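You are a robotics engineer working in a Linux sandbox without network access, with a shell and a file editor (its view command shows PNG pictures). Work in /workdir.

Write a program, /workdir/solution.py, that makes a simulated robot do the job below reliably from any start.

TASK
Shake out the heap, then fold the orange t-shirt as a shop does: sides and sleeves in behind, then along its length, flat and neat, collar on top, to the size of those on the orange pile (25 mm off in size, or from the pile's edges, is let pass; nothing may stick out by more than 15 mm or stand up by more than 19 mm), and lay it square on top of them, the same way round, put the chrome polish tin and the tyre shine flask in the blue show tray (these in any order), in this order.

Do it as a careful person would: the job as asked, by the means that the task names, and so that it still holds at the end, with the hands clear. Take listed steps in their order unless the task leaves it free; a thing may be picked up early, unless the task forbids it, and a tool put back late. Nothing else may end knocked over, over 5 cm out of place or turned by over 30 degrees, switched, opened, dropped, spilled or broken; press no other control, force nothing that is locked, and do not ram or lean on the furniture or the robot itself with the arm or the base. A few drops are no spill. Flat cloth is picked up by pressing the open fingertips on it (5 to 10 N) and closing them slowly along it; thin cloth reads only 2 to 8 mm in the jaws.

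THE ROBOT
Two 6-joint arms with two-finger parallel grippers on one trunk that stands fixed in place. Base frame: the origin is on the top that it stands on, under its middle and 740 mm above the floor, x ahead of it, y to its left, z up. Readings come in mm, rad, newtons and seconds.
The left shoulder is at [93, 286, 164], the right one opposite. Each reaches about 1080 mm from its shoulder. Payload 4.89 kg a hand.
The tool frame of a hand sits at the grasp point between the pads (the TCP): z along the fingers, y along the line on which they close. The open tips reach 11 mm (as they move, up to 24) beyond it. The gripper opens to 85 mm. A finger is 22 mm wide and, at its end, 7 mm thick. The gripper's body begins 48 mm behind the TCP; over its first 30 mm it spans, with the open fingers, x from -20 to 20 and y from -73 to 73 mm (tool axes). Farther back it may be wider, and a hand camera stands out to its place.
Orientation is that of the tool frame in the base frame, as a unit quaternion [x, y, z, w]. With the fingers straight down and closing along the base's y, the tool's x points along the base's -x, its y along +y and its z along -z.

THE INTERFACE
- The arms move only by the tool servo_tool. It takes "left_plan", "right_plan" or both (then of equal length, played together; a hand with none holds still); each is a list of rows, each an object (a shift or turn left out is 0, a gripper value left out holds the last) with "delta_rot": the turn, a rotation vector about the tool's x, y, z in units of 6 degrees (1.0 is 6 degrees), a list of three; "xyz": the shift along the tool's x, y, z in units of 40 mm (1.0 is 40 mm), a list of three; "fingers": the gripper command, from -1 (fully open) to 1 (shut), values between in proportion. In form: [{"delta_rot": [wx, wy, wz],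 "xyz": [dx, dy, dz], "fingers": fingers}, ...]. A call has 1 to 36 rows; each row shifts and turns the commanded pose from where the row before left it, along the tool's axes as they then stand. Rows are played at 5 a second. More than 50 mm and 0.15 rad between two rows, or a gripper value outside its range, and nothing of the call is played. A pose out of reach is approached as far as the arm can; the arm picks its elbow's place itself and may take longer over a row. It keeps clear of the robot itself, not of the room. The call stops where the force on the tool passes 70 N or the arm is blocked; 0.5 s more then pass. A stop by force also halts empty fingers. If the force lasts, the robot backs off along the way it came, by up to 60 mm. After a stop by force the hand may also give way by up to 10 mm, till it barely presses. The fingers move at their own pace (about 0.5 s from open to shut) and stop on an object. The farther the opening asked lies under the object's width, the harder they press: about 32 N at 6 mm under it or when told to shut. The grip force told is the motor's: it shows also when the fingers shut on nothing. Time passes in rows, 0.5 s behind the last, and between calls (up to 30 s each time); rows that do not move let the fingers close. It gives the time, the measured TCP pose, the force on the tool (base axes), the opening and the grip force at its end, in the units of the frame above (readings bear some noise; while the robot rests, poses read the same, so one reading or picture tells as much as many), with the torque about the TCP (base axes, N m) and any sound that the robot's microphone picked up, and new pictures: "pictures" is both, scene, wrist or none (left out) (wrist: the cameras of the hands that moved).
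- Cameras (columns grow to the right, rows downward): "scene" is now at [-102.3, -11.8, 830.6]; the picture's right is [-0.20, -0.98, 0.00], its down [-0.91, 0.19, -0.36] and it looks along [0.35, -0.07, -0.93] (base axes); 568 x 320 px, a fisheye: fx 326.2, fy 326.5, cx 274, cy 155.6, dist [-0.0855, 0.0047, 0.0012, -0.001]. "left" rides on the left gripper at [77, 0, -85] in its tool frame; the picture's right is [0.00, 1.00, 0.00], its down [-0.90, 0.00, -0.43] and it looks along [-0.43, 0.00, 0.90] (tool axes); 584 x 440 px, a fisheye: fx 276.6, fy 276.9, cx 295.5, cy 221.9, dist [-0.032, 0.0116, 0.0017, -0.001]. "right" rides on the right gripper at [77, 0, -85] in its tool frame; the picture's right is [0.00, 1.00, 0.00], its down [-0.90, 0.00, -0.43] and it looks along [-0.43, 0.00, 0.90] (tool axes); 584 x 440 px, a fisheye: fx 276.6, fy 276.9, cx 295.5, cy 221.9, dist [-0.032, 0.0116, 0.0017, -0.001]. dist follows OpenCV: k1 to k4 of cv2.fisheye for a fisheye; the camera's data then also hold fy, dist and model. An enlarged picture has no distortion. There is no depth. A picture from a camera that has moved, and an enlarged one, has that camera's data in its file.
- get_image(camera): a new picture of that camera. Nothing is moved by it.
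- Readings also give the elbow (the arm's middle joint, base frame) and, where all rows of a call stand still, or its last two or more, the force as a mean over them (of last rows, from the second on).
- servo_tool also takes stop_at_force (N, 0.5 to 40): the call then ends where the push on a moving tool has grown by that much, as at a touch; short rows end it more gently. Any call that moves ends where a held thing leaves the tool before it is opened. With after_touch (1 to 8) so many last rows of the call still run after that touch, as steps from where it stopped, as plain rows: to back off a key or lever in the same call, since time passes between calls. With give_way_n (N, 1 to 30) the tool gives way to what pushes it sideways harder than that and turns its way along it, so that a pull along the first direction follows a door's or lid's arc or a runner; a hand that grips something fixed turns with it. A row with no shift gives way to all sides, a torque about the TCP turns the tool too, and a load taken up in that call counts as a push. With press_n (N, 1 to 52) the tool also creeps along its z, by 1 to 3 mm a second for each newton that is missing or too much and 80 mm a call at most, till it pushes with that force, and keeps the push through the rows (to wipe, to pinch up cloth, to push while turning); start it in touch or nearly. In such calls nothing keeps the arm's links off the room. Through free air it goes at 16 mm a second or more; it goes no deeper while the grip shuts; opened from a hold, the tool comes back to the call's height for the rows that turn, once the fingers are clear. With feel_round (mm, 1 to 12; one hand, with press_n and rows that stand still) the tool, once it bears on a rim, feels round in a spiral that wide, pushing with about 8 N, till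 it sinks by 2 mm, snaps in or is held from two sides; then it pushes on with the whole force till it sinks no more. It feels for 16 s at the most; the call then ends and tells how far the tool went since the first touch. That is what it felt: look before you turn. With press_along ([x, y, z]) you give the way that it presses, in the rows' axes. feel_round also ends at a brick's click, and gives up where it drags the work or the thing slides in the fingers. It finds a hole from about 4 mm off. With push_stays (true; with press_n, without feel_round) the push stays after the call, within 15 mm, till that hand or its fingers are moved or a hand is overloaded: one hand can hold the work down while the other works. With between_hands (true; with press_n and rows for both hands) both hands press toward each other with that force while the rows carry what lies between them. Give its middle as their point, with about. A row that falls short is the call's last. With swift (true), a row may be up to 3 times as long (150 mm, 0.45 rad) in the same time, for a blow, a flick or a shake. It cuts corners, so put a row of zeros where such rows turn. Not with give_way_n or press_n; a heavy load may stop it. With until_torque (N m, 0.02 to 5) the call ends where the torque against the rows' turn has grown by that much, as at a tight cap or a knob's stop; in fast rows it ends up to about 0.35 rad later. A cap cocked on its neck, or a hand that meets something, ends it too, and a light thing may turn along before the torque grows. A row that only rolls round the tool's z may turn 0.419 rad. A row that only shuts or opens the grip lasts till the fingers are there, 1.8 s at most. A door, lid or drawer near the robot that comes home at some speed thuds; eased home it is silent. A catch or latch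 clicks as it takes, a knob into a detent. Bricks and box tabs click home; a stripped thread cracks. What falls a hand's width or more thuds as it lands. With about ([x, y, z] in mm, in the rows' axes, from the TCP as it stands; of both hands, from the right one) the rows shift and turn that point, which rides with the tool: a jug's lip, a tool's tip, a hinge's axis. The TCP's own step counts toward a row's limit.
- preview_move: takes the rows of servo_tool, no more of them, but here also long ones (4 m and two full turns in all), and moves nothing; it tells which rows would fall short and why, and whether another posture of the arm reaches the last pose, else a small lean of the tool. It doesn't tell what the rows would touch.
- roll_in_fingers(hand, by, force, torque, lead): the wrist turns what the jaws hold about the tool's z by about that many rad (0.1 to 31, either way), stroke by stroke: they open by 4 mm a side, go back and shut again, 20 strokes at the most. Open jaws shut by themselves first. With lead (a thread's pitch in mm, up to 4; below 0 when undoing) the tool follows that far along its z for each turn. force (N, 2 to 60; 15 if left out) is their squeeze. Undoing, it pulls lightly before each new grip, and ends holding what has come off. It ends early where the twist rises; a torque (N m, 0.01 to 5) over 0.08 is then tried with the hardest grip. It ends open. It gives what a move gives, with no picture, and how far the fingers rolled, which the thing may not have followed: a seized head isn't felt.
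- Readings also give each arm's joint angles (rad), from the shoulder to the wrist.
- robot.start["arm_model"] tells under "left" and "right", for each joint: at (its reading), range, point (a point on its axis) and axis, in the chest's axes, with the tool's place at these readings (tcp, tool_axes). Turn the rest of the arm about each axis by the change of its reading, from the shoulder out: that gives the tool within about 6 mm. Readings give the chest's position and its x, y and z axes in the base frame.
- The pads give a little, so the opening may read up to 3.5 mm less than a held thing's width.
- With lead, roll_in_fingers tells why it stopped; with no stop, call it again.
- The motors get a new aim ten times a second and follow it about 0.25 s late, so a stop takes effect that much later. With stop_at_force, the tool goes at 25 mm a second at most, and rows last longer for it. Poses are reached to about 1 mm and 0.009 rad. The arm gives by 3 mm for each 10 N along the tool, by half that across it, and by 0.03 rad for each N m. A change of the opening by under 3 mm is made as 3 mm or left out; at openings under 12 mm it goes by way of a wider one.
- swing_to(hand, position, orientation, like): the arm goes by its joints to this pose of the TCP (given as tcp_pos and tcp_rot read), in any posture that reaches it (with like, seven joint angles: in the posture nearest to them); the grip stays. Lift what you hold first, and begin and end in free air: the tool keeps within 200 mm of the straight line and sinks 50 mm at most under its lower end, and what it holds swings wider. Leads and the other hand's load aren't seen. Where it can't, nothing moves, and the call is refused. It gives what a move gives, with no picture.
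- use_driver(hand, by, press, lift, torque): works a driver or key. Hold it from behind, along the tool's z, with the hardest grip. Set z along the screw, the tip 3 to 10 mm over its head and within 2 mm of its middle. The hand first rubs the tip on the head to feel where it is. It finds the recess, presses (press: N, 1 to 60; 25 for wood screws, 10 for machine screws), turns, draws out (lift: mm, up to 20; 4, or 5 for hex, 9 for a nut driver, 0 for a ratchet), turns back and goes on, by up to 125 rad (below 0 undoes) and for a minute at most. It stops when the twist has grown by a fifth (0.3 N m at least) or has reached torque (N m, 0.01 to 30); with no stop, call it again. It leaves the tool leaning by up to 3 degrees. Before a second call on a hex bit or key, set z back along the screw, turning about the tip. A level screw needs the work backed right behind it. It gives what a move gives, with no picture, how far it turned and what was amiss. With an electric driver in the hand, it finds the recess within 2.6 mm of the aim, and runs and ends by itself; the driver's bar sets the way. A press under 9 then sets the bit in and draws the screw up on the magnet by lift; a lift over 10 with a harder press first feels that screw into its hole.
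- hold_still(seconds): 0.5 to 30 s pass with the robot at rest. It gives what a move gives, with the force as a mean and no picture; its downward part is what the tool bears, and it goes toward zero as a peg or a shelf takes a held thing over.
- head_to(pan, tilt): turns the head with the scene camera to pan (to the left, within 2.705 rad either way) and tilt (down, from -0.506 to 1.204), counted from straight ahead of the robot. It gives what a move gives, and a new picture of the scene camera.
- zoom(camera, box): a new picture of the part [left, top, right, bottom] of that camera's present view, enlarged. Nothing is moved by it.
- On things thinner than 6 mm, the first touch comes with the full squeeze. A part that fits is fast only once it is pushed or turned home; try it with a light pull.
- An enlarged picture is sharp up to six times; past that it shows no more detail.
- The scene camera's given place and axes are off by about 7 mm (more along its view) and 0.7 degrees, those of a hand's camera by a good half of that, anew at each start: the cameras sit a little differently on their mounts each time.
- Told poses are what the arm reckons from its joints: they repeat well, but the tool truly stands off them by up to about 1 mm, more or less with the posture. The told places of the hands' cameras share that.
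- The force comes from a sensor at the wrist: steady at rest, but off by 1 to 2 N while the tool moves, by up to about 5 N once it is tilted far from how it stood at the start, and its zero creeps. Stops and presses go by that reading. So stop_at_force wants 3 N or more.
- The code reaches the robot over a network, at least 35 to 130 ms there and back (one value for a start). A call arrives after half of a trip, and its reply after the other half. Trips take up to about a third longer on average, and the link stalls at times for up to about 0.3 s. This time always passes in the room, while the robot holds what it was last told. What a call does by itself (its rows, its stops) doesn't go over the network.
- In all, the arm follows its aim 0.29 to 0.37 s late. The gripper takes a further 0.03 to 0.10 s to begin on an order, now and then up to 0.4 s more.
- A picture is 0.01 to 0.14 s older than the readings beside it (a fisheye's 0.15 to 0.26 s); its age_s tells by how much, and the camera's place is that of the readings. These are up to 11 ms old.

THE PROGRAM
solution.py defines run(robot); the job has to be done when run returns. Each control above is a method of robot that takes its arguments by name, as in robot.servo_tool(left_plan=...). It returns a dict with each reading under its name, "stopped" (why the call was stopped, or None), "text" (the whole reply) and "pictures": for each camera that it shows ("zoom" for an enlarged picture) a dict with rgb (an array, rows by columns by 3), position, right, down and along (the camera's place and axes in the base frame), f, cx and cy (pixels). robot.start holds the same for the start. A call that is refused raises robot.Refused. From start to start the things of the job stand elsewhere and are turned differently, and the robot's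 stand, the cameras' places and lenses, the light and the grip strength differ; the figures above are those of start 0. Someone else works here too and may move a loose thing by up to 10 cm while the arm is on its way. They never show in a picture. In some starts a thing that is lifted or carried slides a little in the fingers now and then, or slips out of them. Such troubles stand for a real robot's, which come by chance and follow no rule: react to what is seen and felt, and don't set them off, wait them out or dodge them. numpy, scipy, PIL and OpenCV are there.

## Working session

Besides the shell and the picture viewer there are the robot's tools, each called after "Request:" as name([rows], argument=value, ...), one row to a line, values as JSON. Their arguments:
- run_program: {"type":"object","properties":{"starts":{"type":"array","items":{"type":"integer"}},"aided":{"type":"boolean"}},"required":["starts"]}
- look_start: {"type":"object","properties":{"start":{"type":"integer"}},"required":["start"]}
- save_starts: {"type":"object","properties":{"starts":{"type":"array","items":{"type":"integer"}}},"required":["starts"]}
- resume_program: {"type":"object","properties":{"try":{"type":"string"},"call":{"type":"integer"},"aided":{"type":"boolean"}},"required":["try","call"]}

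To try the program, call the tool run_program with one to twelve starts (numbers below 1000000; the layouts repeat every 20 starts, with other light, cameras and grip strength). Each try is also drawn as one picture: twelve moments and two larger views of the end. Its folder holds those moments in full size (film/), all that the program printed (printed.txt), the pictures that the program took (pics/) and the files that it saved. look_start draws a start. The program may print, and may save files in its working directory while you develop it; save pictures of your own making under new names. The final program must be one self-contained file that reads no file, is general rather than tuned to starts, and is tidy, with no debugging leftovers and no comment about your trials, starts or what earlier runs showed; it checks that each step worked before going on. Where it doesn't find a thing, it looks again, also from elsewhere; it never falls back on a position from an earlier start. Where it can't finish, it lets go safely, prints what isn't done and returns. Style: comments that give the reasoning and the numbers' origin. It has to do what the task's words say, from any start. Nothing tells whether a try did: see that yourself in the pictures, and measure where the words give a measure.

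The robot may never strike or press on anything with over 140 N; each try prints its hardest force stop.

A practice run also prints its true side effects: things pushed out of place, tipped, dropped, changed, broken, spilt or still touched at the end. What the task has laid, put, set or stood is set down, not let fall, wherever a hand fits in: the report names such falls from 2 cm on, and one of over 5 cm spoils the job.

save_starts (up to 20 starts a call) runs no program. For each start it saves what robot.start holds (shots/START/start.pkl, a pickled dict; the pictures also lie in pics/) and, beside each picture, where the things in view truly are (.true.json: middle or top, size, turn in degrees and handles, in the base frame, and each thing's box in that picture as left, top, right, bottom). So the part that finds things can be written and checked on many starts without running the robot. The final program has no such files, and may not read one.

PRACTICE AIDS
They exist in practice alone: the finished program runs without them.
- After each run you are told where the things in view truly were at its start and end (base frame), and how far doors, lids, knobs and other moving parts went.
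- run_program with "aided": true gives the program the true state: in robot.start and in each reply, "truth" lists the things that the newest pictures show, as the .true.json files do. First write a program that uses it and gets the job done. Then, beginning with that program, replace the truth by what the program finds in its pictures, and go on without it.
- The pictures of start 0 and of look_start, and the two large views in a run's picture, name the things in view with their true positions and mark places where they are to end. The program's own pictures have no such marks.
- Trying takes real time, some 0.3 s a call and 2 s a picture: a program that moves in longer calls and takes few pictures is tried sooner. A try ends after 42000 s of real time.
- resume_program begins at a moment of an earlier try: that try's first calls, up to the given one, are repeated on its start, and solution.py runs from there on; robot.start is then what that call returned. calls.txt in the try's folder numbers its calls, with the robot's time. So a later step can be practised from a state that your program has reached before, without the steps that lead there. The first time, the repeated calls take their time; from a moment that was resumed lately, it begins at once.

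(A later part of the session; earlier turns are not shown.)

```bash
cd /workdir && cat w/p1.py
```

```text
"""Folds a heaped t-shirt onto the pile of folded ones, then puts the tin and the flask in the tray.

Lengths are in mm and angles in rad. All places are in the bench's axes: u runs along the bench,
away from the robot, v across it to the left, z up from its top.

The shirt is handled in short actions. Each ends with the shirt lying free, and a picture from
above then decides on the next one, so a slip or a poor fold is simply met by an earlier action:

  heap -> held by two opposite corners -> flat, face up -> strip -> packet -> on the pile
"""
import cv2
import numpy as np
from scipy.spatial.transform import Rotation

L, R = "left", "right"
DEG = np.pi / 180
UP = np.array([0.0, 0.0, 1.0])
TO_BENCH = Rotation.from_rotvec(-45 * DEG * UP)  # the robot is mounted at 45 degrees to its bench
FINGERS_DOWN = Rotation.from_quat([0, 1, 0, 0])

# The arms, from robot.start["arm_model"]: where their feet stand, the shoulder's height, the length
# of upper arm plus forearm, and the wrist's offsets (behind the TCP, sideways, along the last link).
FOOT = {L: np.array([339.0, 255.0]), R: np.array([-255.0, -339.0])}
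SHOULDER_Z, ARM_LENGTH, WRIST_BACK, WRIST_SIDE, WRIST_LINK = 164, 817, 242, 134, 100
MAX_STRETCH = 0.985  # of ARM_LENGTH; the elbow's stop is just beyond
# An arm's own foot and shoulder keep its fingertips this far from their axis: on the bench, and above them.
FOOT_CLEARANCE, SHOULDER_CLEARANCE = 140, 105
OPEN, FINGER, FINGER_WIDTH = 85, 7, 22


class Trouble(Exception):
    """An action did not work out. The hands let go and the scene is looked at again."""


def vec(*values):
    return np.array(values, float)


def norm(a):
    return np.linalg.norm(a, axis=-1)


def unit(a):
    return a / norm(a)


def heading(angle):
    return vec(np.cos(angle), np.sin(angle))


def angle_of(d):
    return np.arctan2(d[1], d[0])


def left_of(d):
    return vec(-d[1], d[0])


def right_of(d):
    return vec(d[1], -d[0])


def wrap(angle, period=2 * np.pi):
    return (angle + period / 2) % period - period / 2


# ------------------------------------------------------------------------------------------ arms

def tip_reach(gap):
    """How far the fingertips stand beyond the TCP: they swing on 57 mm links, from 11 to 24 mm."""
    return np.sqrt(57 ** 2 - (gap / 2 - 5.5) ** 2) - 32.7


def tilt(lean):
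    """The turn that makes downward fingers point towards `lean`, by as many rad as it is long."""
    return Rotation.from_rotvec([lean[1], -lean[0], 0])


class Pose:
    """A hand, told by the point between its fingertips, since that is what holds the cloth.

    yaw is the way the hand's camera faces; the jaws close across it. gap None keeps the opening.
    """

    def __init__(self, at, z, yaw, lean=(0, 0), gap=None):
        self.at, self.z, self.yaw, self.lean, self.gap = vec(*at), z, yaw, vec(*lean), gap

    @classmethod
    def of(cls, tips, rotation, near_yaw=0):
        along = rotation.apply(UP)
        lean = along[:2] / max(norm(along[:2]), 1e-9) * np.arccos(np.clip(-along[2], -1, 1))
        facing = (tilt(lean).inv() * rotation).apply([-1, 0, 0])
        return cls(tips[:2], tips[2], near_yaw + wrap(angle_of(facing) - near_yaw), lean)

    @property
    def tips(self):
        return vec(*self.at, self.z)

    @property
    def rotation(self):
        return tilt(self.lean) * Rotation.from_rotvec(self.yaw * UP) * FINGERS_DOWN

    def but(self, **changes):
        return Pose(**{**vars(self), **changes})

    def turned(self, rotvec):
        """Turned about the fingertips."""
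        return Pose.of(self.tips, Rotation.from_rotvec(rotvec) * self.rotation, self.yaw).but(gap=self.gap)

    def towards(self, other, share):
        return Pose(*(getattr(self, k) + share * (getattr(other, k) - getattr(self, k))
                      for k in ("at", "z", "yaw", "lean")))


def arm_stretch(hand, tcp, along):
    """How far the arm is stretched (1 is straight), and its wrist's distance from its foot's axis."""
    wrist = tcp - WRIST_BACK * along - vec(*FOOT[hand], SHOULDER_Z)
    radius = norm(wrist[..., :2])
    offset = np.arcsin(WRIST_SIDE / np.maximum(radius, WRIST_SIDE))
    swing = np.arctan2(wrist[..., 1], wrist[..., 0]) + (offset if hand == L else -offset)
    side = np.stack([-np.sin(swing), np.cos(swing), 0 * swing], -1)
    link = np.cross(along, side)
    forearm_end = wrist - WRIST_LINK * link / (norm(link)[..., None] + 1e-9)
    return np.sqrt(np.maximum(norm(forearm_end) ** 2 - WRIST_SIDE ** 2, 0)) / ARM_LENGTH, radius


def within_reach(hand, pose, gap):
    """The TCP and rotation for a pose, leaned about the fingertips as little as the arm needs."""
    outward = unit(pose.at - FOOT[hand])
    angles = np.arange(-100, 101) * DEG
    turns = Rotation.from_rotvec(np.outer(angles, [outward[1], -outward[0], 0]))
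    along = turns.apply(pose.rotation.apply(UP))
    tcp = pose.tips - tip_reach(gap) * along
    stretch, radius = arm_stretch(hand, tcp, along)
    # Near the bench the wrist must stay 268 mm from the foot's axis to clear the shoulder, above it 240.
    least_radius = np.interp(pose.z, [80, 180], [268, 240])
    excess = np.maximum(stretch - MAX_STRETCH, 0) * ARM_LENGTH + np.maximum(least_radius - radius, 0)
    best = int(np.argmin(excess + np.abs(angles) + 1e3 * (along[:, 2] > 0.05)))
    return tcp[best], turns[best] * pose.rotation


def resting(hand, pose, height):
    """The pose raised or lowered till the lowest corner of its fingertips is at that height."""
    rise_x, rise_y, _ = np.abs(within_reach(hand, pose.but(z=height + 10), pose.gap)[1].as_matrix()[2])
    return pose.but(z=height + FINGER_WIDTH / 2 * rise_x + (pose.gap / 2 + FINGER) * rise_y)


class Arms:
    """Turns waypoints into rows of servo_tool, and keeps the newest readings."""

    def __init__(self, robot):
        self.robot, self.state = robot, robot.start
        self.asked = {hand: self.gap(hand) for hand in (L, R)}

    def gap(self, hand):
        return min(self.state[hand + "_grip_width"], OPEN)

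    def push(self, hand):
        """The upward force on the hand. Its zero creeps, so only differences count."""
        return self.state[hand + "_contact_force"][2]

    def tool(self, hand):
        return (TO_BENCH.apply(self.state[hand + "_tcp_pos"]),
                TO_BENCH * Rotation.from_quat(self.state[hand + "_tcp_rot"]))

    def pose(self, hand):
        tcp, rotation = self.tool(hand)
        joints = self.state[hand + "_joint angles"]
        # The first and last joint tell on which turn the yaw is, so that no move winds the wrist up.
        rough_yaw = (joints[0] - joints[-1]) * (1 if hand == R else -1) - 45 * DEG
        return Pose.of(tcp + tip_reach(self.asked[hand]) * rotation.apply(UP), rotation, rough_yaw)

    def rows(self, ways, steps):
        """The rows for each hand, evenly paced within each leg, and the leg that each row belongs to."""
        last = {hand: self.tool(hand) for hand in ways}
        start = {hand: self.pose(hand) for hand in ways}
        gaps = dict(self.asked)
        plans, legs = {hand: [] for hand in ways}, []
        for leg, step in enumerate(steps):
            goal = {hand: way[min(leg, len(way) - 1)] for hand, way in ways.items()}
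            before = dict(gaps)
            gaps.update({hand: g.gap for hand, g in goal.items() if g.gap is not None})

            def tool_at(hand, share):
                gap = before[hand] + share * (gaps[hand] - before[hand])
                return within_reach(hand, start[hand].towards(goal[hand], share), gap)

            turn = 0.42 if step > 50 else 0.14  # just under the limits of swift and plain rows
            shares, effort = np.linspace(0, 1, 13), np.zeros(13)
            for hand in ways:
                tools = [last[hand]] + [tool_at(hand, s) for s in shares[1:]]
                for i, (a, b) in enumerate(zip(tools, tools[1:]), 1):
                    effort[i] = max(effort[i], norm(b[0] - a[0]) / step, (a[1].inv() * b[1]).magnitude() / turn, 1e-6)
            count = int(np.ceil(effort.sum()))
            for share in np.interp(np.arange(1, count + 1) / count, np.cumsum(effort) / effort.sum(), shares):
                moves = {}
                for hand in ways:
                    (p0, r0), (p1, r1) = last[hand], tool_at(hand, share)
                    moves[hand] = (p1 - p0, (r0.inv() * r1).as_rotvec(), r0)
                    last[hand] = p1, r1
                # The lean for reach can set in abruptly; such a row is cut up to stay within the limits.
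                limit = 3 if step > 50 else 1
                parts = int(max(max(norm(d) / 49.5, norm(w) / 0.149) for d, w, _ in moves.values()) / limit) + 1
                for part in range(parts):
                    legs.append(leg)
                    for hand, (shift, spin, r0) in moves.items():
                        axes = r0 * Rotation.from_rotvec(spin * part / parts)
                        row = {"xyz": (axes.inv().apply(shift) / parts / 40).tolist(),
                               "delta_rot": (spin / parts / (6 * DEG)).tolist()}
                        if goal[hand].gap is not None:
                            row["fingers"] = float(1 - 2 * goal[hand].gap / OPEN)
                        plans[hand].append(row)
            start = goal
        return plans, legs

    def move(self, ways, step=48, **options):
        """Plays the hands' lists of poses together. step is the mm per row, one for all legs or one each."""
        count = max(map(len, ways.values()))
        steps = list(np.broadcast_to(step, count))
        plans, legs = self.rows(ways, steps)
        if max(steps) > 50:
            options["swift"] = True
        for first in range(0, len(legs), 36):
            part = {hand: plan[first:first + 36] for hand, plan in plans.items()}
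            self.state = self.robot.servo_tool(**{hand + "_plan": rows for hand, rows in part.items()}, **options)
            short = [int(text.split()[1].strip(",")) for key, text in self.state.items() if "out of reach" in key]
            for hand, rows in part.items():
                for row in rows[:min(short, default=36)]:
                    self.asked[hand] = (1 - row["fingers"]) * OPEN / 2 if "fingers" in row else self.asked[hand]
            if self.state["stopped"]:
                self.asked.update({hand: self.gap(hand) for hand in ways})
                if "stop_at_force" in options:
                    return
                raise Trouble("a move was stopped: " + self.state["stopped"])
            if short:
                # A row that falls short ends the call. A waypoint may be skipped, the goal may not.
                leg = legs[first + min(short) - 1] + 1
                if leg < count:
                    rest = {hand: way[min(leg, len(way) - 1):] for hand, way in ways.items()}
                    return self.move(rest, steps[leg:], **{k: v for k, v in options.items() if k != "swift"})
                if any(norm(self.pose(hand).tips - way[-1].tips) > 15 for hand, way in ways.items()):
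                    raise Trouble("a hand can't get to its goal")
```

```bash
cd /workdir && cat w/p2.py
```

```text
# -------------------------------------------------------------------------------------- pictures

# The shirt lying flat, measured from above: x across from its middle, y from the hem.
HALF_WIDTH, LENGTH = 229, 667
COLLAR_WIDTH = 152  # between the collar's two points, which are the shirt's top
PILE_WIDTH, PILE_LENGTH, PILE_TOP = 286, 372, 39
TRAY_TOP, TRAY_FLOOR, BOARD_TOP = 30, 4, 10
TIN_WIDTH, TIN_HEIGHT = 52, 36
FLASK_WIDTH, FLASK_DEPTH, FLASK_SHOULDER, FLASK_HEIGHT = 44, 30, 85, 103


class Box:
    """A rectangle on the bench. `axis` runs along its length."""

    def __init__(self, middle, axis, width, length):
        self.middle, self.axis, self.width, self.length = middle, axis, width, length
        self.across = right_of(axis)

    @classmethod
    def around(cls, points):
        middle, (a, b), degrees = cv2.minAreaRect(points.astype(np.float32))
        axis = heading(degrees * DEG) if a > b else left_of(heading(degrees * DEG))
        return cls(vec(*middle), axis if axis[1] > 0 else -axis, min(a, b), max(a, b))

    def point(self, x, y):
        return self.middle + x * self.across + y * self.axis

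    def corners(self, margin=0):
        x, y = self.width / 2 + margin, self.length / 2 + margin
        return np.array([self.point(x, y), self.point(-x, y), self.point(-x, -y), self.point(x, -y)])

    def outside(self, points):
        """How far points lie outside; negative within."""
        d = points - self.middle
        return np.maximum(np.abs(d @ self.across) - self.width / 2, np.abs(d @ self.axis) - self.length / 2)


class Picture:
    """An enlarged picture of a hand's camera; those have no distortion."""

    def __init__(self, picture, shift):
        self.rgb, self.f, self.centre = picture["rgb"], picture["f"], vec(picture["cx"], picture["cy"])
        self.position = TO_BENCH.apply(picture["position"]) + shift
        self.axes = TO_BENCH.apply([picture[k] for k in ("right", "down", "along")])

    def pixels(self, points):
        d = (points - self.position) @ self.axes.T
        return self.centre + self.f * d[..., :2] / np.maximum(d[..., 2:], 1)

    def seen_on(self, points, z, plane):
        """Where points at height z appear on a map of another plane."""
        eye = self.position
        return eye[:2] + (points - eye[:2]) * (eye[2] - plane) / (eye[2] - z)


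class Map:
    """A picture redrawn to scale on the level plane at height z, its colours relative to the grey bench."""

    def __init__(self, picture, z, low, high, cell=1.5):
        self.picture, self.z, self.low, self.cell = picture, z, vec(*low), cell
        self.places = np.stack(np.meshgrid(*(np.arange(a, b, cell) for a, b in zip(low, high))), -1)
        pixels = picture.pixels(np.dstack([self.places, np.full(self.places.shape[:2], z)])).astype(np.float32)
        rgb = cv2.GaussianBlur(cv2.remap(picture.rgb, pixels, None, cv2.INTER_LINEAR), (3, 3), 0) + 1.0
        whole = picture.rgb[::4, ::4].reshape(-1, 3) + 1.0
        green, blue = whole[:, 1] / whole[:, 0], whole[:, 2] / whole[:, 0]
        grey = whole[(green > 0.84) & (blue > 0.68) & (blue < 1.3) & (whole[:, 0] > 70)]
        self.rgb = rgb / (np.median(grey, 0) if len(grey) else 128)
        self.seen = rgb.sum(-1) > 4
        self.green, self.blue = self.rgb[..., 1] / self.rgb[..., 0], self.rgb[..., 2] / self.rgb[..., 0]

    def cells(self, points):
        return np.round((points - self.low) / self.cell).astype(np.int32)

    def disc(self, diameter):
        return cv2.getStructuringElement(cv2.MORPH_ELLIPSE, (int(diameter / self.cell) | 1,) * 2)

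    def is_plain(self):
        return (np.abs(self.green - 1) < 0.08) & (np.abs(self.blue - 1) < 0.17) & self.seen

    def is_blue(self):
        return (self.blue > 1.8) & (self.blue > 1.25 * self.green)

    def is_green(self):
        return (self.green > 1.3) & (self.green > 1.3 * self.blue)

    def is_wood(self):
        return (self.green > 0.7) & (self.green < 0.92) & (self.blue > 0.35) & (self.blue < 0.75)

    def is_orange(self):
        # The cloth has green/red 0.48, and 0.69 where it blurs half into the bench. Parts of the
        # wooden floor reach that too, so the looser test only counts right beside plain cloth.
        sure = cv2.morphologyEx(np.uint8((self.green < 0.6) & (self.blue < 0.42)), cv2.MORPH_OPEN, self.disc(7))
        return (self.green < 0.69) & (self.blue < 0.55) & (cv2.dilate(sure, self.disc(13)) > 0)

    def blobs(self, mask, least_area, bridge=3):
        """The patches of a mask, largest first, with holes filled and gaps up to `bridge` closed."""
        mask = cv2.morphologyEx(np.uint8(mask), cv2.MORPH_CLOSE, self.disc(bridge))
        mask = cv2.morphologyEx(mask, cv2.MORPH_OPEN, self.disc(5))
        contours, _ = cv2.findContours(mask, cv2.RETR_EXTERNAL, cv2.CHAIN_APPROX_NONE)
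        contours = [c for c in contours if cv2.contourArea(c) * self.cell ** 2 > least_area]
        return [Blob(self, c) for c in sorted(contours, key=cv2.contourArea, reverse=True)]

    def hidden_by(self, box, height):
        """The cells that a thing of that height covers in this picture."""
        corners = box.corners(8)
        seen = np.vstack([self.picture.seen_on(corners, z, self.z) for z in (0, height)])
        mask = np.zeros(self.seen.shape, np.uint8)
        return cv2.fillConvexPoly(mask, cv2.convexHull(self.cells(seen)), 1) > 0


class Blob:
    """A patch on a map."""

    def __init__(self, chart, contour):
        self.map = chart
        self.mask = cv2.drawContours(np.zeros(chart.seen.shape, np.uint8), [contour], -1, 1, -1) > 0
        self.outline = chart.low + contour[:, 0] * chart.cell
        self.points = chart.places[self.mask]
        self.middle, self.area = self.points.mean(0), len(self.points) * chart.cell ** 2
        self.box = Box.around(self.outline)
        self.fill = self.area / (self.box.width * self.box.length)

    def extreme(self, direction):
        return self.outline[np.argmax(self.outline @ direction)]

    def edge(self, start, direction):
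        """Where the patch ends on the line through `start`, going along `direction`."""
        d = self.outline - start
        along = (d @ direction)[np.abs(d @ left_of(direction)) < 3]
        if not len(along):
            raise Trouble("the shirt's outline is not where it should be")
        return start + along.max() * direction

    def inward(self, point):
        """The direction from a point of the outline into the patch."""
        return unit(self.points[norm(self.points - point) < 45].mean(0) - point)

    def print_middle(self):
        """The middle of the white print, which is on the shirt's front; None if it doesn't show."""
        white = self.mask & (self.map.green > 0.8) & (self.map.rgb[..., 1] > 0.95)
        white &= cv2.erode(np.uint8(self.mask), self.map.disc(25)) > 0
        # Its white parts cover about 5000 mm^2.
        return self.map.places[white].mean(0) if white.sum() * self.map.cell ** 2 > 2500 else None

    def walk(self, start, distance, direction):
        """The point of the outline at that distance from `start`, on the side that `direction` tells."""
        ring = self.outline[np.abs(norm(self.outline - start) - distance) < 2]
        if not len(ring):
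            raise Trouble("the shirt's outline is not where it should be")
        return ring[np.argmax(ring @ direction)]

    def collar(self):
        """The collar's near and far point, if it lies at the left end: the hull bridges the neck between them."""
        hull = cv2.convexHull(self.outline.astype(np.float32))[:, 0].astype(float)
        for a, b in zip(hull, np.roll(hull, 1, 0)):
            near, far = (a, b) if a[0] < b[0] else (b, a)
            axis, middle = left_of(unit(far - near)), (near + far) / 2
            if abs(norm(far - near) - COLLAR_WIDTH) < 28 and axis[1] > 0.8 and (middle - self.middle) @ axis > 120:
                if 10 < (middle - self.edge(middle, axis)) @ axis < 45:
                    return near, far
        return None


def bench_edges(chart):
    """v of the bench's right and left edge: the widest band in which its grey shows."""
    share = chart.is_plain()[:, np.abs(chart.places[0, :, 0] - 560) < 220].mean(1)
    ends = np.flatnonzero(np.diff(np.r_[0, share > 0.12, 0])).reshape(-1, 2)
    if not len(ends):
        raise Trouble("the bench is not in view")
    return chart.low[1] + ends[np.argmax(np.diff(ends)), :] * chart.cell


def as_diagonal(shirt):
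    """Grips for the shoulder and the hem corner of one side, if the shirt lies as lay_diagonal leaves it.

    The sleeve that hung free then lies flat at the near left, its top edge running away from the robot.
    """
    corner, cuff = shirt.extreme(vec(0, -1)), shirt.extreme(vec(-1, 1))
    ring = shirt.outline[np.abs(norm(shirt.outline - cuff) - 168) < 3]  # 168: from the cuff to the shoulder
    if not len(ring):
        return None
    shoulder = ring[np.argmax(ring @ vec(1, 1))]
    top_edge = unit(shoulder - cuff)
    bulge = (shirt.edge((cuff + shoulder) / 2, left_of(top_edge)) - cuff) @ left_of(top_edge)
    square = norm(shirt.edge(cuff + 25 * top_edge, right_of(top_edge)) - cuff)
    # The cuff is 135 wide with the armpit's notch behind it, and the side is 580 long when taut.
    if abs(angle_of(top_edge)) < 40 * DEG and abs(bulge) < 15 and square > 90 and 380 < norm(shoulder - corner) < 600:
        return shoulder + 15 * shirt.inward(shoulder), corner + 18 * shirt.inward(corner)
    return None


def as_flat(shirt, collar, inset):
    """The far side's shoulder and hem, `inset` in from the side seam, if the shirt's far half lies flat."""
    near, far = collar
    axis, corner = left_of(unit(far - near)), shirt.extreme(vec(1, -1))
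    side, hem = (unit(shirt.walk(corner, 150, way) - corner) for way in (axis, -right_of(axis)))
    # The collar's middle is 705 from a hem corner when all of the shirt is on the bench.
    if shirt.area < 330 * 600 or not 630 < norm((near + far) / 2 - corner) < 735 or abs(side @ hem) > 0.4:
        return None
    # The shoulder slopes by 28 degrees.
    shoulder = shirt.walk(far, (HALF_WIDTH - inset - COLLAR_WIDTH / 2) / np.cos(28 * DEG), right_of(axis))
    return shoulder - 16 * axis, shirt.walk(corner, max(inset, 20), hem) + 16 * right_of(hem)


def as_folded(shirt):
    """The rectangle of a shirt whose sides are tucked in, and how far its long edges stray from it."""
    axis = max(shirt.box.axis, shirt.box.across, -shirt.box.across, key=lambda d: d[1])
    for _ in range(2):
        along = (shirt.outline - shirt.middle) @ axis
        # The shoulders slope for the top 35 mm, and the other end's corners are rounded.
        stations = shirt.middle + np.outer(np.linspace(along.min() + 40, along.max() - 65, 9), axis)
        near, far = (np.array([shirt.edge(s, side * right_of(axis)) for s in stations]) for side in (-1, 1))
        centres = (near + far) / 2
        axis = unit(centres[5:].mean(0) - centres[:4].mean(0))
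    middle, across = centres.mean(0), right_of(axis)
    bottom = np.mean([shirt.edge(middle + x * across, -axis) for x in np.linspace(-80, 80, 5)], 0) @ axis
    top = (shirt.outline @ axis).max()
    box = Box(middle + ((top + bottom) / 2 - middle @ axis) * axis, axis, norm(far - near).mean(), top - bottom)
    return box, max(np.abs(box.outside(np.vstack([near, far]))).max(), box.outside(shirt.outline).max())


def find_tray(picture, near):
    chart = Map(picture, TRAY_TOP, near - 250, near + 250)
    return next((b.box for b in chart.blobs(chart.is_blue(), 1.5e4, 9) if 110 < b.box.width < 160), None)


def find_flask(picture, near):
    """The flask's green shoulders. Its sides show as well unless the camera is right above it."""
    chart = Map(picture, BOARD_TOP + FLASK_SHOULDER, near - 250, near + 250, 1)
    return next((b.box for b in chart.blobs(chart.is_green(), 500, 25)), None)


def find_tin(picture, near):
    """The tin's lid mirrors the room, so it is known by its round rim rather than by a colour."""
    chart = Map(picture, BOARD_TOP + TIN_HEIGHT, near - 250, near + 250, 1)
    shade = cv2.GaussianBlur(np.log(chart.rgb), (0, 0), 1)
    slope_v, slope_u = np.gradient(shade, axis=(0, 1))
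    rim = []
    for d in heading(np.arange(0, 360, 10) * DEG).T:
        outward, sideways = (np.abs(slope_u * a + slope_v * b).max(-1) for a, b in (d, left_of(d)))
        edge = cv2.dilate(np.clip((outward - sideways) / 0.03, 0, 1), chart.disc(3))
        rim.append(np.roll(edge, -np.round(TIN_WIDTH / 2 * d[::-1]).astype(int), (0, 1)))
    score = cv2.GaussianBlur(np.mean(rim, 0), (0, 0), 1)
    best = np.unravel_index(np.argmax(score), score.shape)
    return Box(chart.places[best], vec(0, 1), TIN_WIDTH, TIN_WIDTH) if score[best] > 0.6 else None
```

```bash
cd /workdir && cat w/p3.py
```

```text
# ----------------------------------------------------------------------------------------- grips

ACROSS_SHIRT = {L: -90 * DEG, R: 90 * DEG}  # yaws that close the jaws along u, with the cameras turned outward
STRIP_THICKNESS, PACKET_THICKNESS = 7, 14  # 4 and 8 sheets, as they read in the jaws
PIN_INSET = 36


def pinch(hand, at, yaw, gap):
    """The poses, from open to shut, that gather a ridge of cloth between the fingertips."""
    lean = Pose.of(vec(*at, 0), within_reach(hand, Pose(at, 0, yaw), gap)[1]).lean
    if norm(lean) > 0.5 * DEG:
        # Both tips must bear on the cloth, so a hand that has to lean closes across its lean.
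        outward = angle_of(at - FOOT[hand])
        yaw, lean = outward, unit(lean) * (norm(lean) + 3 * DEG)
        at = at + unit(lean) * 11 * min(1, norm(lean) / 0.3)
    # Two sheets lie 3.4 high, and 2 deeper makes the 7 N that the pinch wants.
    return [resting(hand, Pose(at, 0, yaw, lean, gap * share), 1.4) for share in (1, 0.7, 0.4, 0, 0)]


def scoop(hand, edge, inward, yaw, thickness, floor=0):
    """The poses that take a folded edge with all its layers.

    The inner fingertip pins the cloth while the outer one sweeps along the floor and in under it.
    """
    poses = []
    for gap in (60, 44, 30, 20, thickness):
        # Leaning further, the wrist would come down to the height of the flask.
        lean = min(np.arcsin(thickness / (gap + FINGER)), 27 * DEG)
        at = edge + inward * (PIN_INSET - (gap + FINGER) / 2 * np.cos(lean))
        poses.append(resting(hand, Pose(at, 0, yaw, lean * inward, gap), floor - 1.5))
    return poses + [poses[-1].but(gap=0)]


# ------------------------------------------------------------------------------------------- job

VIEW = [146, 0, 446, 300]  # the part of a hand's picture that the fingers leave free
CAMERA_BEHIND = 77
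OVERVIEW = Pose((500, -130), 620, 0)  # from here the left camera sees the bench's whole width
PARKED = Pose((60, -480), 390, 45 * DEG)  # here the right arm is out of that view

FLAP = 86
STRIP_WIDTH = 280
FOLD_FROM_COLLAR = 352
CARRY_FROM_COLLAR = 120
Z_HANG, Z_TURN, Z_BEYOND, Z_PULL = 500, 290, 45, 18
TUCK_HEIGHT, TUCK_FLAT = 300, 80
QUICK = False
FOOT_FROM_EDGE = 130
NOSE_UP = 35 * DEG
CARRY_REACH = 1050
MOST_ACTIONS = 25


class Job:
    def __init__(self, robot):
        self.robot, self.arms = robot, Arms(robot)
        self.shift = np.zeros(3)

    # ---- looking

    def picture(self, hand):
        self.robot.hold_still(seconds=0.5)  # a picture is up to 0.26 s old
        zoom = self.robot.zoom(camera=hand, box=VIEW)["pictures"]["zoom"]
        return Picture(zoom, self.shift * (hand == L))

    def withdraw(self, left):
        """Lifts both hands, parks the right one and brings the left one to a pose."""
        now = {hand: self.arms.pose(hand) for hand in (L, R)}
        ways = {hand: [pose.but(z=max(pose.z, 190), gap=OPEN)] for hand, pose in now.items()}
        ways[L] += [left.but(z=min(left.z, max(now[L].z, 390))), left]
        ways[R] += [PARKED.but(at=(250, -480), z=340)] * int(norm(now[R].at - PARKED.at) > 250) + [PARKED]
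        self.arms.move(ways, 140)

    def survey(self):
        """Finds the bench's edges, the pile, and the free lane between it and the things by the robot."""
        self.withdraw(OVERVIEW)
        ahead = self.picture(L)
        # Turned half round about itself, the camera errs the opposite way, which reveals its error.
        self.arms.move({L: [OVERVIEW.but(at=2 * ahead.position[:2] - OVERVIEW.at, yaw=-180 * DEG)]}, 140)
        behind = self.picture(L)
        a, b = (np.float32(np.log(Map(p, 10, (180 + m, -480 + m), (680 - m, 60 - m), 1).blue))
                for p, m in ((ahead, 25), (behind, 0)))
        self.shift = (vec(*cv2.minMaxLoc(cv2.matchTemplate(b, a, cv2.TM_CCOEFF_NORMED))[3], 25) - 25) / 2
        ahead.position += self.shift
        behind.position -= self.shift

        self.right_edge, self.left_edge = bench_edges(Map(ahead, 0, (200, -600), (900, 450)))
        chart = Map(behind, BOARD_TOP, (60, self.right_edge + 8), (400, 60))
        things = chart.blobs(chart.is_blue(), 5000) + chart.blobs(chart.is_wood(), 3000)
        chart = Map(ahead, PILE_TOP, (400, self.right_edge), (1100, self.left_edge))
        orange = chart.blobs(chart.is_orange(), 3e4)
        if not things or not orange:
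            raise Trouble("the tray, the board or the pile is not in view")
        self.things_end = max(blob.outline[:, 0].max() for blob in things)
        self.things_middle = np.mean([blob.middle for blob in things], 0)
        self.home = self.pile = self.find_pile(max(orange, key=lambda blob: blob.middle[0]).middle)
        self.lane = (self.things_end + self.home.corners()[:, 0].min()) / 2

    def find_pile(self, near, top=PILE_TOP, beside=None):
        """The pile seen from right above, where none of its sides show. `beside` is a box to ignore."""
        for _ in range(3):
            self.withdraw(Pose(near + vec(CAMERA_BEHIND - 60, 0), 440, 0))
            chart = Map(self.picture(L), top, near - 300, near + 300)
            mask = chart.is_orange() & ~(chart.hidden_by(beside, PILE_TOP) if beside else False)
            for blob in chart.blobs(mask, 5e4)[:1]:
                if norm(blob.box.middle - near) < 45 and abs(blob.box.length - PILE_LENGTH) < 60:
                    self.pile_seen = blob
                    return Box(blob.box.middle, blob.box.axis, PILE_WIDTH, PILE_LENGTH)
                near = blob.box.middle
        raise Trouble("the pile can't be made out")

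    def find_shirt(self):
        for side in (0, -120, 120):
            self.withdraw(OVERVIEW.but(at=OVERVIEW.at + vec(0, side)))
            chart = Map(self.picture(L), 8, (160, self.right_edge + 2), (940, self.left_edge - 2))
            for shirt in chart.blobs(chart.is_orange() & ~chart.hidden_by(self.pile, PILE_TOP), 1.5e4, 9):
                return shirt
        raise Trouble("the shirt is not on the bench")

    # ---- taking hold of cloth and letting go

    def take(self, grips, force=7):
        """Comes down with open fingers, corrects the height by the force felt, and closes."""
        arms = self.arms
        ways = {}
        for hand, (first, *_) in grips.items():
            now = arms.pose(hand)
            halfway = now.towards(first, 0.6).but(z=max(0.6 * now.z, 200), gap=first.gap)
            ways[hand] = [halfway, first.but(z=first.z + 120), first.but(z=first.z + 55)]
        arms.move(ways, [140, 140, 70])
        free = {hand: arms.push(hand) for hand in grips}
        arms.move({hand: [poses[0].but(z=poses[0].z + 15), poses[0]] for hand, poses in grips.items()}, [45, 20])
        closing = {}
        for hand, poses in grips.items():
            # The arm gives 0.3 mm for each N.
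            rise = np.clip(0.3 * (arms.push(hand) - free[hand] - force), -2.5, 12)
            offset = arms.pose(hand).z - poses[0].z + rise
            closing[hand] = [pose.but(z=pose.z + offset) for pose in poses]
            closing[hand] += [closing[hand][-1].but(z=closing[hand][-1].z + dz) for dz in (1.5, 4)] * QUICK
        arms.move(closing)
        for hand in grips:
            if arms.gap(hand) < 1.2:
                raise Trouble(f"the {hand} hand caught no cloth")

    def lay(self, ways, opening, step=48):
        """Follows the ways, then goes through each hand's opening poses and lifts clear."""
        count = len(ways[L])
        ways = {hand: ways[hand] + poses + [poses[-1].but(z=poses[-1].z + 45)] for hand, poses in opening.items()}
        self.arms.move(ways, list(np.broadcast_to(step, count)) + [48] * (len(ways[L]) - count))

    def lay_pinched(self, ways, step=48):
        ends = {hand: way[-1] for hand, way in ways.items()}
        self.lay(ways, {hand: [end.but(z=end.z + dz, gap=40) for dz in (1, 2, 4)] for hand, end in ends.items()}, step)

    def put_down(self):
        """After a mishap: lays whatever cloth is still held into the lane, and opens both hands."""
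        arms = self.arms
        now = {hand: arms.pose(hand) for hand in (L, R)}
        held = [pose for hand, pose in now.items() if arms.asked[hand] < 20 and arms.gap(hand) > 1.2]
        if held and max(pose.z for pose in held) > 60:
            # Both hands shift alike, so that they don't pull against each other.
            shift = vec(self.lane, self.right_edge + 280) - np.mean([pose.at for pose in held], 0)
            ways = {hand: [pose.but(z=max(pose.z, 300)), OVERVIEW if hand == L else PARKED] for hand, pose in now.items()}
            ways.update({hand: [pose.but(z=max(pose.z, 300))] * 2 + [pose.but(at=pose.at + shift, z=z) for z in (300, 30)]
                         for hand, pose in now.items() if pose in held})
            try:
                arms.move(ways, 80)
            except Trouble as trouble:
                print("Letting go here, since", trouble)
        arms.move({hand: [arms.pose(hand).but(gap=50)] * 2 for hand in (L, R)})

    # ---- from the heap to the flat shirt

    def shake_out(self, shirt):
        """Hangs the shirt from its most outlying tip, shakes it and takes its lowest corner too."""
        outline = shirt.outline
        free = (self.pile.outside(outline) > 50) & (norm(outline - FOOT[L]) > 160) & (outline[:, 0] > self.things_end + 30)
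        tip = outline[np.argmax(norm(outline - shirt.middle) * free)]
        inward = shirt.inward(tip)
        # The hand always faces the cloth, so that it hangs the same way round each time.
        midway = angle_of(tip - FOOT[L]) + 14 * DEG  # the yaw at the middle of the wrist's range
        yaw = midway + np.clip(wrap(angle_of(inward) - midway), -165 * DEG, 165 * DEG)
        self.take({L: pinch(L, tip + 18 * inward, yaw, 70)}, 6)

        # Its diagonal is 777 long, so at 860 it hangs free.
        spot = vec(self.lane + 15, self.right_edge + 250)
        high = Pose(spot, 860, ACROSS_SHIRT[L], 60 * DEG * unit(spot - FOOT[L]))
        low = high.but(z=770)
        foot, line = vec(self.lane - 45, self.right_edge + FOOT_FROM_EDGE), heading(77 * DEG)
        left = [self.arms.pose(L).but(z=180), high.but(z=580, lean=(0, 0)), high] + [low, low, high, high] * 2
        left += [Pose(foot, z, high.yaw) for z in (830, 765)]
        # Lowered at 45 degrees, the cloth is laid down from its lowest corner on without being dragged.
        left += [Pose(foot + s * line, 765 - s, high.yaw) for s in (120, 260, 450)]
        above = Pose(foot + 20 * line, 240, angle_of(line))
        waiting = above.but(at=foot - vec(260, 40), z=330)
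        right = [PARKED] * (len(left) - 3) + [waiting, waiting.towards(above, 0.3), above]
        self.arms.move({L: left, R: right}, [100, 100, 100] + [120] * 8 + [100, 70, 70, 70, 70])

        chart = Map(self.picture(R), 5, (foot[0] - 150, self.right_edge + 2), foot + vec(190, 280))
        for tail in chart.blobs(chart.is_orange(), 1500, 9)[:1]:
            corner = tail.extreme(-line)
            self.take({R: pinch(R, corner + 18 * tail.inward(corner), angle_of(line), 60)})
            # A shirt that hung shorter than its diagonal has touched down later.
            return self.lay_diagonal(735 - max((corner - foot) @ line - 80, 0))
        raise Trouble("the shirt's lowest corner is not in view")

    def lay_diagonal(self, span):
        """Held by a sleeve and the opposite hem corner, the other sleeve hangs lowest and is laid out flat."""
        lane, edge = self.lane, self.right_edge
        hang, onward = vec(max(lane - 420, 115), min(edge + 418, -62)), heading(-70 * DEG)
        stages = [  # the right hand's place and height; from it to the left hand: angle, share of the span
            (self.arms.pose(R).at, 260, 75, 0.75), ((lane - 255, edge + 180), 540, 47, 0.9), (hang, 520, 20, 1),
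            (hang - 20 * onward, 450, 20, 1), (hang + 220 * onward, 210, 20, 1),
            ((lane - 150, edge + 110), 110, 33, 0.65), ((lane - 110, edge + 50), 12, 43, 0.46)]
        right = [Pose(at, z, 35 * DEG) for at, z, _, _ in stages]
        left = [Pose(at + span * share * heading(degrees * DEG), z, -145 * DEG) for at, z, degrees, share in stages]
        left[0], left[-1] = left[0].but(z=420, yaw=-110 * DEG), left[-1].but(z=22)
        self.lay_pinched({L: left, R: right}, [80, 80, 80, 55, 55, 55, 55])

    def lay_flat(self, shoulder, corner):
        """Hangs the shirt from one side and lays it down towards the robot, the held side last."""
        self.take({L: pinch(L, shoulder, ACROSS_SHIRT[L], 45), R: pinch(R, corner, ACROSS_SHIRT[R], 45)})
        hem = min(self.right_edge + 25, -430)  # the left hand has to get past its own foot
        v = {R: hem, L: hem + 550}
        far = min(self.home.corners()[:, 0].min() + 15, 710)
        # The hands stop short of the things by the robot; the pleat that this leaves falls out later.
        beside_foot = FOOT[L][0] + np.sqrt(max(FOOT_CLEARANCE ** 2 - (FOOT[L][1] - v[L]) ** 2, 0))
        last = {R: max(far - 440, self.things_end + 45)}
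        last[L] = max(far - 440, self.things_end + 15, beside_foot if beside_foot > FOOT[L][0] else 0)
        ways = {}
        # The far sleeve hangs 120 lower than the body. It touches down first, further out, and so lies outward.
        for hand, first in ((L, far + 105), (R, far - 50)):
            stages = [(first - 130, 600), (first, 565), (far + 25, 480), (far - 220, 210), (0, 30), (0, 6)]
            now = self.arms.pose(hand)
            ways[hand] = [now.but(z=180)] + [Pose((max(u, last[hand]), v[hand]), z, now.yaw) for u, z in stages]
        self.lay_pinched(ways, [90, 90, 80, 55, 55, 55, 48])

    # ---- folding

    def strip_site(self, span):
        """Where the hands are to end the side fold: the right one's place, and the way to the left one."""
        def drawback(site):
            hem, axis = site
            # The collar stands out 40 beyond the left hand, and has to get past that arm's foot.
            collar = hem + (span + 40) * axis - np.outer(np.linspace(0, STRIP_WIDTH + Z_BEYOND, 15), right_of(axis))
            clashes = (88 - norm(collar - FOOT[L]).min(),
                       30 - self.pile.outside(hem + np.outer(np.arange(0, span + 30, 20), axis)).min())
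            return 10 * np.maximum(clashes, 0).sum() + hem[0] + 100 * axis[0] + 0.04 * (self.right_edge + 15 - hem[1]) ** 2

        least = max(self.things_end + 65, 340) + STRIP_WIDTH
        return min(((vec(least + du, self.right_edge + dv), heading(degrees * DEG)) for du in range(0, 130, 10)
                    for dv in range(15, -65, -5) for degrees in range(78, 91, 2)), key=drawback)

    def fold_sides(self, shoulder, hem):
        """Folds both sides in behind, holding the far fold line at the shoulder and the hem.

        Hanging from that line, the far side drops behind the body by itself. The near side is laid down
        first, towards the robot; the hands then turn back and lay the body over it.
        """
        self.take({L: pinch(L, shoulder, ACROSS_SHIRT[L], 40), R: pinch(R, hem, ACROSS_SHIRT[R], 40)})
        span = norm(shoulder - hem) + Z_PULL  # a slight pull keeps the fold straight
        end, axis = self.strip_site(span)
        across, w = right_of(axis), STRIP_WIDTH
        stages = [(-130, 330), (-70, Z_HANG + 15), (-70, Z_HANG), (-w - Z_BEYOND, Z_TURN), (-150, 135), (-40, 30), (0, 6)]
        ways = {}
        for hand, y in ((L, span), (R, 0)):
            now = self.arms.pose(hand)
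            ways[hand] = [now.but(at=now.at - 50 * across + 0.01 * (y - span / 2) * axis, z=120)]
            ways[hand] += [Pose(end + y * axis + x * across, z, now.yaw) for x, z in stages]
        self.lay_pinched(ways, [60, 80, 80, 10, 48, 48, 48, 30])

    def fold_length(self, shirt, strip):
        """Lifts the strip a little at the fold's place and rolls it back over its own hem end."""
        axis, across, fold = strip.axis, strip.across, strip.point(0, strip.length / 2 - FOLD_FROM_COLLAR)
        edges = {L: shirt.edge(fold, across), R: shirt.edge(fold, -across)}
        grips = {hand: scoop(hand, edges[hand], side * across, ACROSS_SHIRT[hand] + angle_of(across), STRIP_THICKNESS)
                 for hand, side in ((L, -1), (R, 1))}
        self.take(grips, 5)
        tail, h = strip.length - FOLD_FROM_COLLAR, TUCK_HEIGHT
        back = (self.right_edge + 20 - min(edge[1] for edge in edges.values())) / axis[1]
        # Further left than v = -30 the two arms would meet.
        top = min(back + TUCK_FLAT + tail + 10, (-30 - edges[R][1]) / axis[1])
        turn, low = min(top, back + tail + 10), min(h, tail + 10)
        stages = [  # how far towards the collar, how high, and the lean that keeps the two arms apart there
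            (0.1 * top, h / 3, 1.1), (0.6 * top, 0.75 * h, 1.4), (top, h, 1.5), (turn, low, 1.4),
            (back + 0.42 * (turn - back), 0.48 * low, 1.2), (back, 10, 1)]
        ways = {hand: [held.but(at=held.at + y * axis, z=held.z + z, lean=held.lean * more) for y, z, more in stages]
                for hand, (*_, held) in grips.items()}
        self.lay(ways, {hand: [pose.but(at=pose.at + back * axis, z=pose.z + 10) for pose in poses[-2::-1]]
                        for hand, poses in grips.items()})

    # ---- onto the pile

    def slide_pile(self, goal):
        """Moves the pile in one stroke of the open fingers against a long side."""
        pile = self.pile
        shift, turn = goal.middle - pile.middle, wrap(angle_of(goal.axis) - angle_of(pile.axis))
        side = -np.sign(shift @ pile.across)
        # Pushed off its middle by c, a sliding box turns by c / 127^2 for each mm; 127 is its mean radius.
        offset = np.clip(side * 127 ** 2 * turn / norm(shift), -115, 115)

        def fingers(share, distance, z):
            box = Box(pile.middle + share * shift, heading(angle_of(pile.axis) + share * turn), 0, 0)
            # From the robot's side the hand leans, so that only its tips touch, below what lies on top.
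            lean = 20 * DEG * box.across * (side < 0)
            return Pose(box.point(side * (PILE_WIDTH / 2 + 10 + distance), offset), z, angle_of(box.across), lean, OPEN)

        self.arms.move({L: [fingers(0, 25, 220), fingers(0, 25, 80)]}, 120)
        self.arms.move({L: [fingers(0, 25, 9)] + [fingers(share, 0, 9) for share in np.linspace(0, 1, 5)]
                        + [fingers(1, 20, 9), fingers(1, 25, 90)]}, [35] + [13] * 5 + [25, 45])

    def bring_pile_in_reach(self, packet):
        """The right arm can't reach over the pile where it stands, so it is drawn closer for a moment."""
        def reach(pile):
            ends = (-packet.length / 2 - 10, packet.length / 2 - CARRY_FROM_COLLAR)
            return max(norm(pile.point(PIN_INSET - packet.width / 2, y) - FOOT[R]) for y in ends)

        def drawback(goal):
            rim = np.array([goal.point(-goal.width / 2, y) for y in np.linspace(-0.5, 0.5, 20) * goal.length])
            grip_y = packet.length / 2 - CARRY_FROM_COLLAR
            clashes = (reach(goal) - CARRY_REACH, 12 - packet.outside(rim).min(),
                       70 - goal.outside(packet.point(packet.width / 2, grip_y)))
            return np.maximum(clashes, 0).sum() + 0.05 * norm(goal.middle - pile.middle)

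        for _ in range(2):
            pile = self.pile
            if reach(pile) < CARRY_REACH + 15:
                return
            start = angle_of(pile.axis)
            goals = [Box(pile.middle + travel * left_of(heading(start + turn / 2)), heading(start + turn), pile.width, pile.length)
                     for travel in range(15, 220, 5) for turn in np.linspace(0, 115 * travel / 127 ** 2, 9)
                     if start + turn < 112 * DEG or turn == 0]
            goal = min(goals, key=drawback)
            self.slide_pile(goal)
            self.pile = self.find_pile(goal.middle, beside=packet)

    def stack(self, packet):
        """Carries the packet by its long sides, where the grips also hold its hem, and lays it on the pile."""
        self.bring_pile_in_reach(packet)
        pile, grip_y = self.pile, packet.length / 2 - CARRY_FROM_COLLAR
        sides = {L: 1, R: -1}

        def grips(box, floor=0):
            return {hand: scoop(hand, box.point(side * packet.width / 2, grip_y), -side * box.across,
                                angle_of(-box.axis), PACKET_THICKNESS, floor) for hand, side in sides.items()}

        self.take(grips(packet), 5)
        tail = packet.length - CARRY_FROM_COLLAR
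        between = Box((packet.middle + pile.middle) / 2, unit(packet.axis + pile.axis), 0, 0)
        stages = [  # over which box, how far towards its collar, how high, and how much nose up
            (packet, -20, 110, 0.5), (packet, -90, tail + 30, 1), (between, -130, tail + 70, 1),
            (pile, -tail + 25, tail + 65, 1), (pile, -tail + 25, tail + PILE_TOP - 10, 1),
            (pile, -90, PILE_TOP + 90, 1), (pile, 0, PILE_TOP + 25, 1), (pile, 0, PILE_TOP + 3, 0)]
        ways = {L: [], R: []}
        for box, y, z, nose in stages:
            for hand, poses in grips(box).items():
                pose = poses[-1].turned(nose * NOSE_UP * vec(*box.across, 0))
                ways[hand].append(pose.but(at=pose.at + y * box.axis, z=pose.z + z))
        self.lay(ways, {hand: poses[-2::-1] for hand, poses in grips(pile, PILE_TOP + 3).items()})

    def return_pile(self):
        for _ in range(3):
            self.pile = self.find_pile(self.pile.middle, PILE_TOP + 10)
            if abs((self.home.middle - self.pile.middle) @ self.pile.across) < 12:
                break
            self.slide_pile(self.home)
            self.pile = self.home

    def next_action(self, shirt):
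        """The action that the shirt's present shape calls for, and its arguments."""
        collar, printed = shirt.collar(), shirt.print_middle()
        if collar and printed is not None and shirt.fill > 0.8:
            box, ragged = as_folded(shirt)
            neat = ragged < 30 and abs(box.width - PILE_WIDTH) < 35 and abs((printed - box.middle) @ box.across) < 35
            if neat and abs(box.length - PILE_LENGTH) < 45:
                return self.stack, box
            if neat and abs(box.length - LENGTH) < 50:
                return self.fold_length, shirt, box
        # Face down, it is laid towards the robot from its far side, which turns it over.
        flat = collar and as_flat(shirt, collar, 25 if printed is None else FLAP)
        if flat:
            return (self.lay_flat if printed is None else self.fold_sides), *flat
        diagonal = as_diagonal(shirt)
        return (self.lay_flat, *diagonal) if diagonal else (self.shake_out, shirt)

    def fold_shirt(self):
        for _ in range(MOST_ACTIONS):
            shirt = self.find_shirt()
            try:
                action, *arguments = self.next_action(shirt)
                action(*arguments)
                if action == self.stack:
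                    return self.return_pile()
            except Trouble as trouble:
                print("Once more, since", trouble)
                self.put_down()
        raise Trouble("the shirt would not fold neatly")

    # ---- the tin and the flask

    def locate(self, find, near, z):
        """Moves the right camera over a thing till it is seen from right above, first from higher up if need be."""
        def seen_from(spot, height):
            now = self.arms.pose(R)
            pose = Pose(spot + CAMERA_BEHIND * heading(PARKED.yaw), height, PARKED.yaw, gap=OPEN)
            self.arms.move({R: [now.but(z=max(now.z, 150)), pose]}, 110)
            return find(self.picture(R), spot)

        wider = [self.things_middle + offset for offset in ((0, 0), (0, -150), (0, 120), (120, -50))]
        for _ in range(8):
            box = seen_from(near, z)
            while box is None and wider:
                box, near = seen_from(wider.pop(0), 400), None
            if box is None:
                break
            if near is not None and norm(box.middle - near) < 10:
                return box
            near = box.middle
        raise Trouble("it is nowhere in view")

    def put_in_tray(self, find, width, grip_z, clearance, end):
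        """Stands a thing in one half of the tray, gripped across `width` with the tips at height grip_z.

        It is carried with its foot at the height `clearance`, no higher than it must, in case it slips.
        """
        arms, near, tray = self.arms, self.things_middle, None
        for _ in range(5):
            tray = self.locate(find_tray, tray.middle if tray else near, 260)
            thing = self.locate(find, near, 170)
            near = thing.middle
            if tray.outside(thing.middle) < -width / 2:
                return
            # In the tray the jaws close across it, and the camera stands out away from the flask.
            yaw = grip_yaw = angle_of(tray.axis)
            if find is find_flask:
                grip_yaw = wrap(angle_of(thing.across), np.pi)
                yaw = grip_yaw + wrap(yaw - grip_yaw, np.pi)
            grip = Pose(thing.middle, grip_z, grip_yaw, gap=OPEN)
            arms.move({R: [grip.but(z=170), grip.but(z=grip_z + 70)]})
            arms.move({R: [grip]}, 20, stop_at_force=5)
            if not arms.state["stopped"]:
                arms.move({R: [grip.but(gap=gap) for gap in (width + 10, width + 2, width - 5, width - 5)]})
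            if abs(arms.gap(R) - width) < 4.5 and arms.state[R + "_gripper_force"] > 8:
                spot, clear = tray.point(0, 38 * end), grip_z - BOARD_TOP + clearance
                try:
                    arms.move({R: [Pose(thing.middle, clear, grip_yaw), Pose(spot, clear, yaw)]}, 30)
                except Trouble as trouble:
                    print("Once more, since", trouble)
                # Wherever the hand has got to, what it holds is set down by touch rather than let fall.
                near = arms.pose(R).at
                arms.move({R: [arms.pose(R).but(z=grip_z - 12)]}, 8, stop_at_force=4)
            arms.move({R: [arms.pose(R).but(gap=max(width + 20, arms.gap(R)))] * 3})
        raise Trouble("it could not be stood in the tray")


def run(robot):
    job = Job(robot)
    steps = {
        "looking the bench over": job.survey,
        "folding the t-shirt onto the pile": job.fold_shirt,
        "putting the flask in the tray": lambda: job.put_in_tray(find_flask, FLASK_WIDTH, 55, BOARD_TOP + TIN_HEIGHT + 6, 1),
        "putting the tin in the tray": lambda: job.put_in_tray(find_tin, TIN_WIDTH, 22, TRAY_TOP + 8, -1),
        "clearing the hands": lambda: job.withdraw(OVERVIEW)}
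    for done, step in enumerate(steps.values()):
        try:
            step()
        except (Trouble, robot.Refused) as trouble:
            print(f"Stopped, since {trouble}. Not done:", ", ".join(list(steps)[done:]))
            return
```

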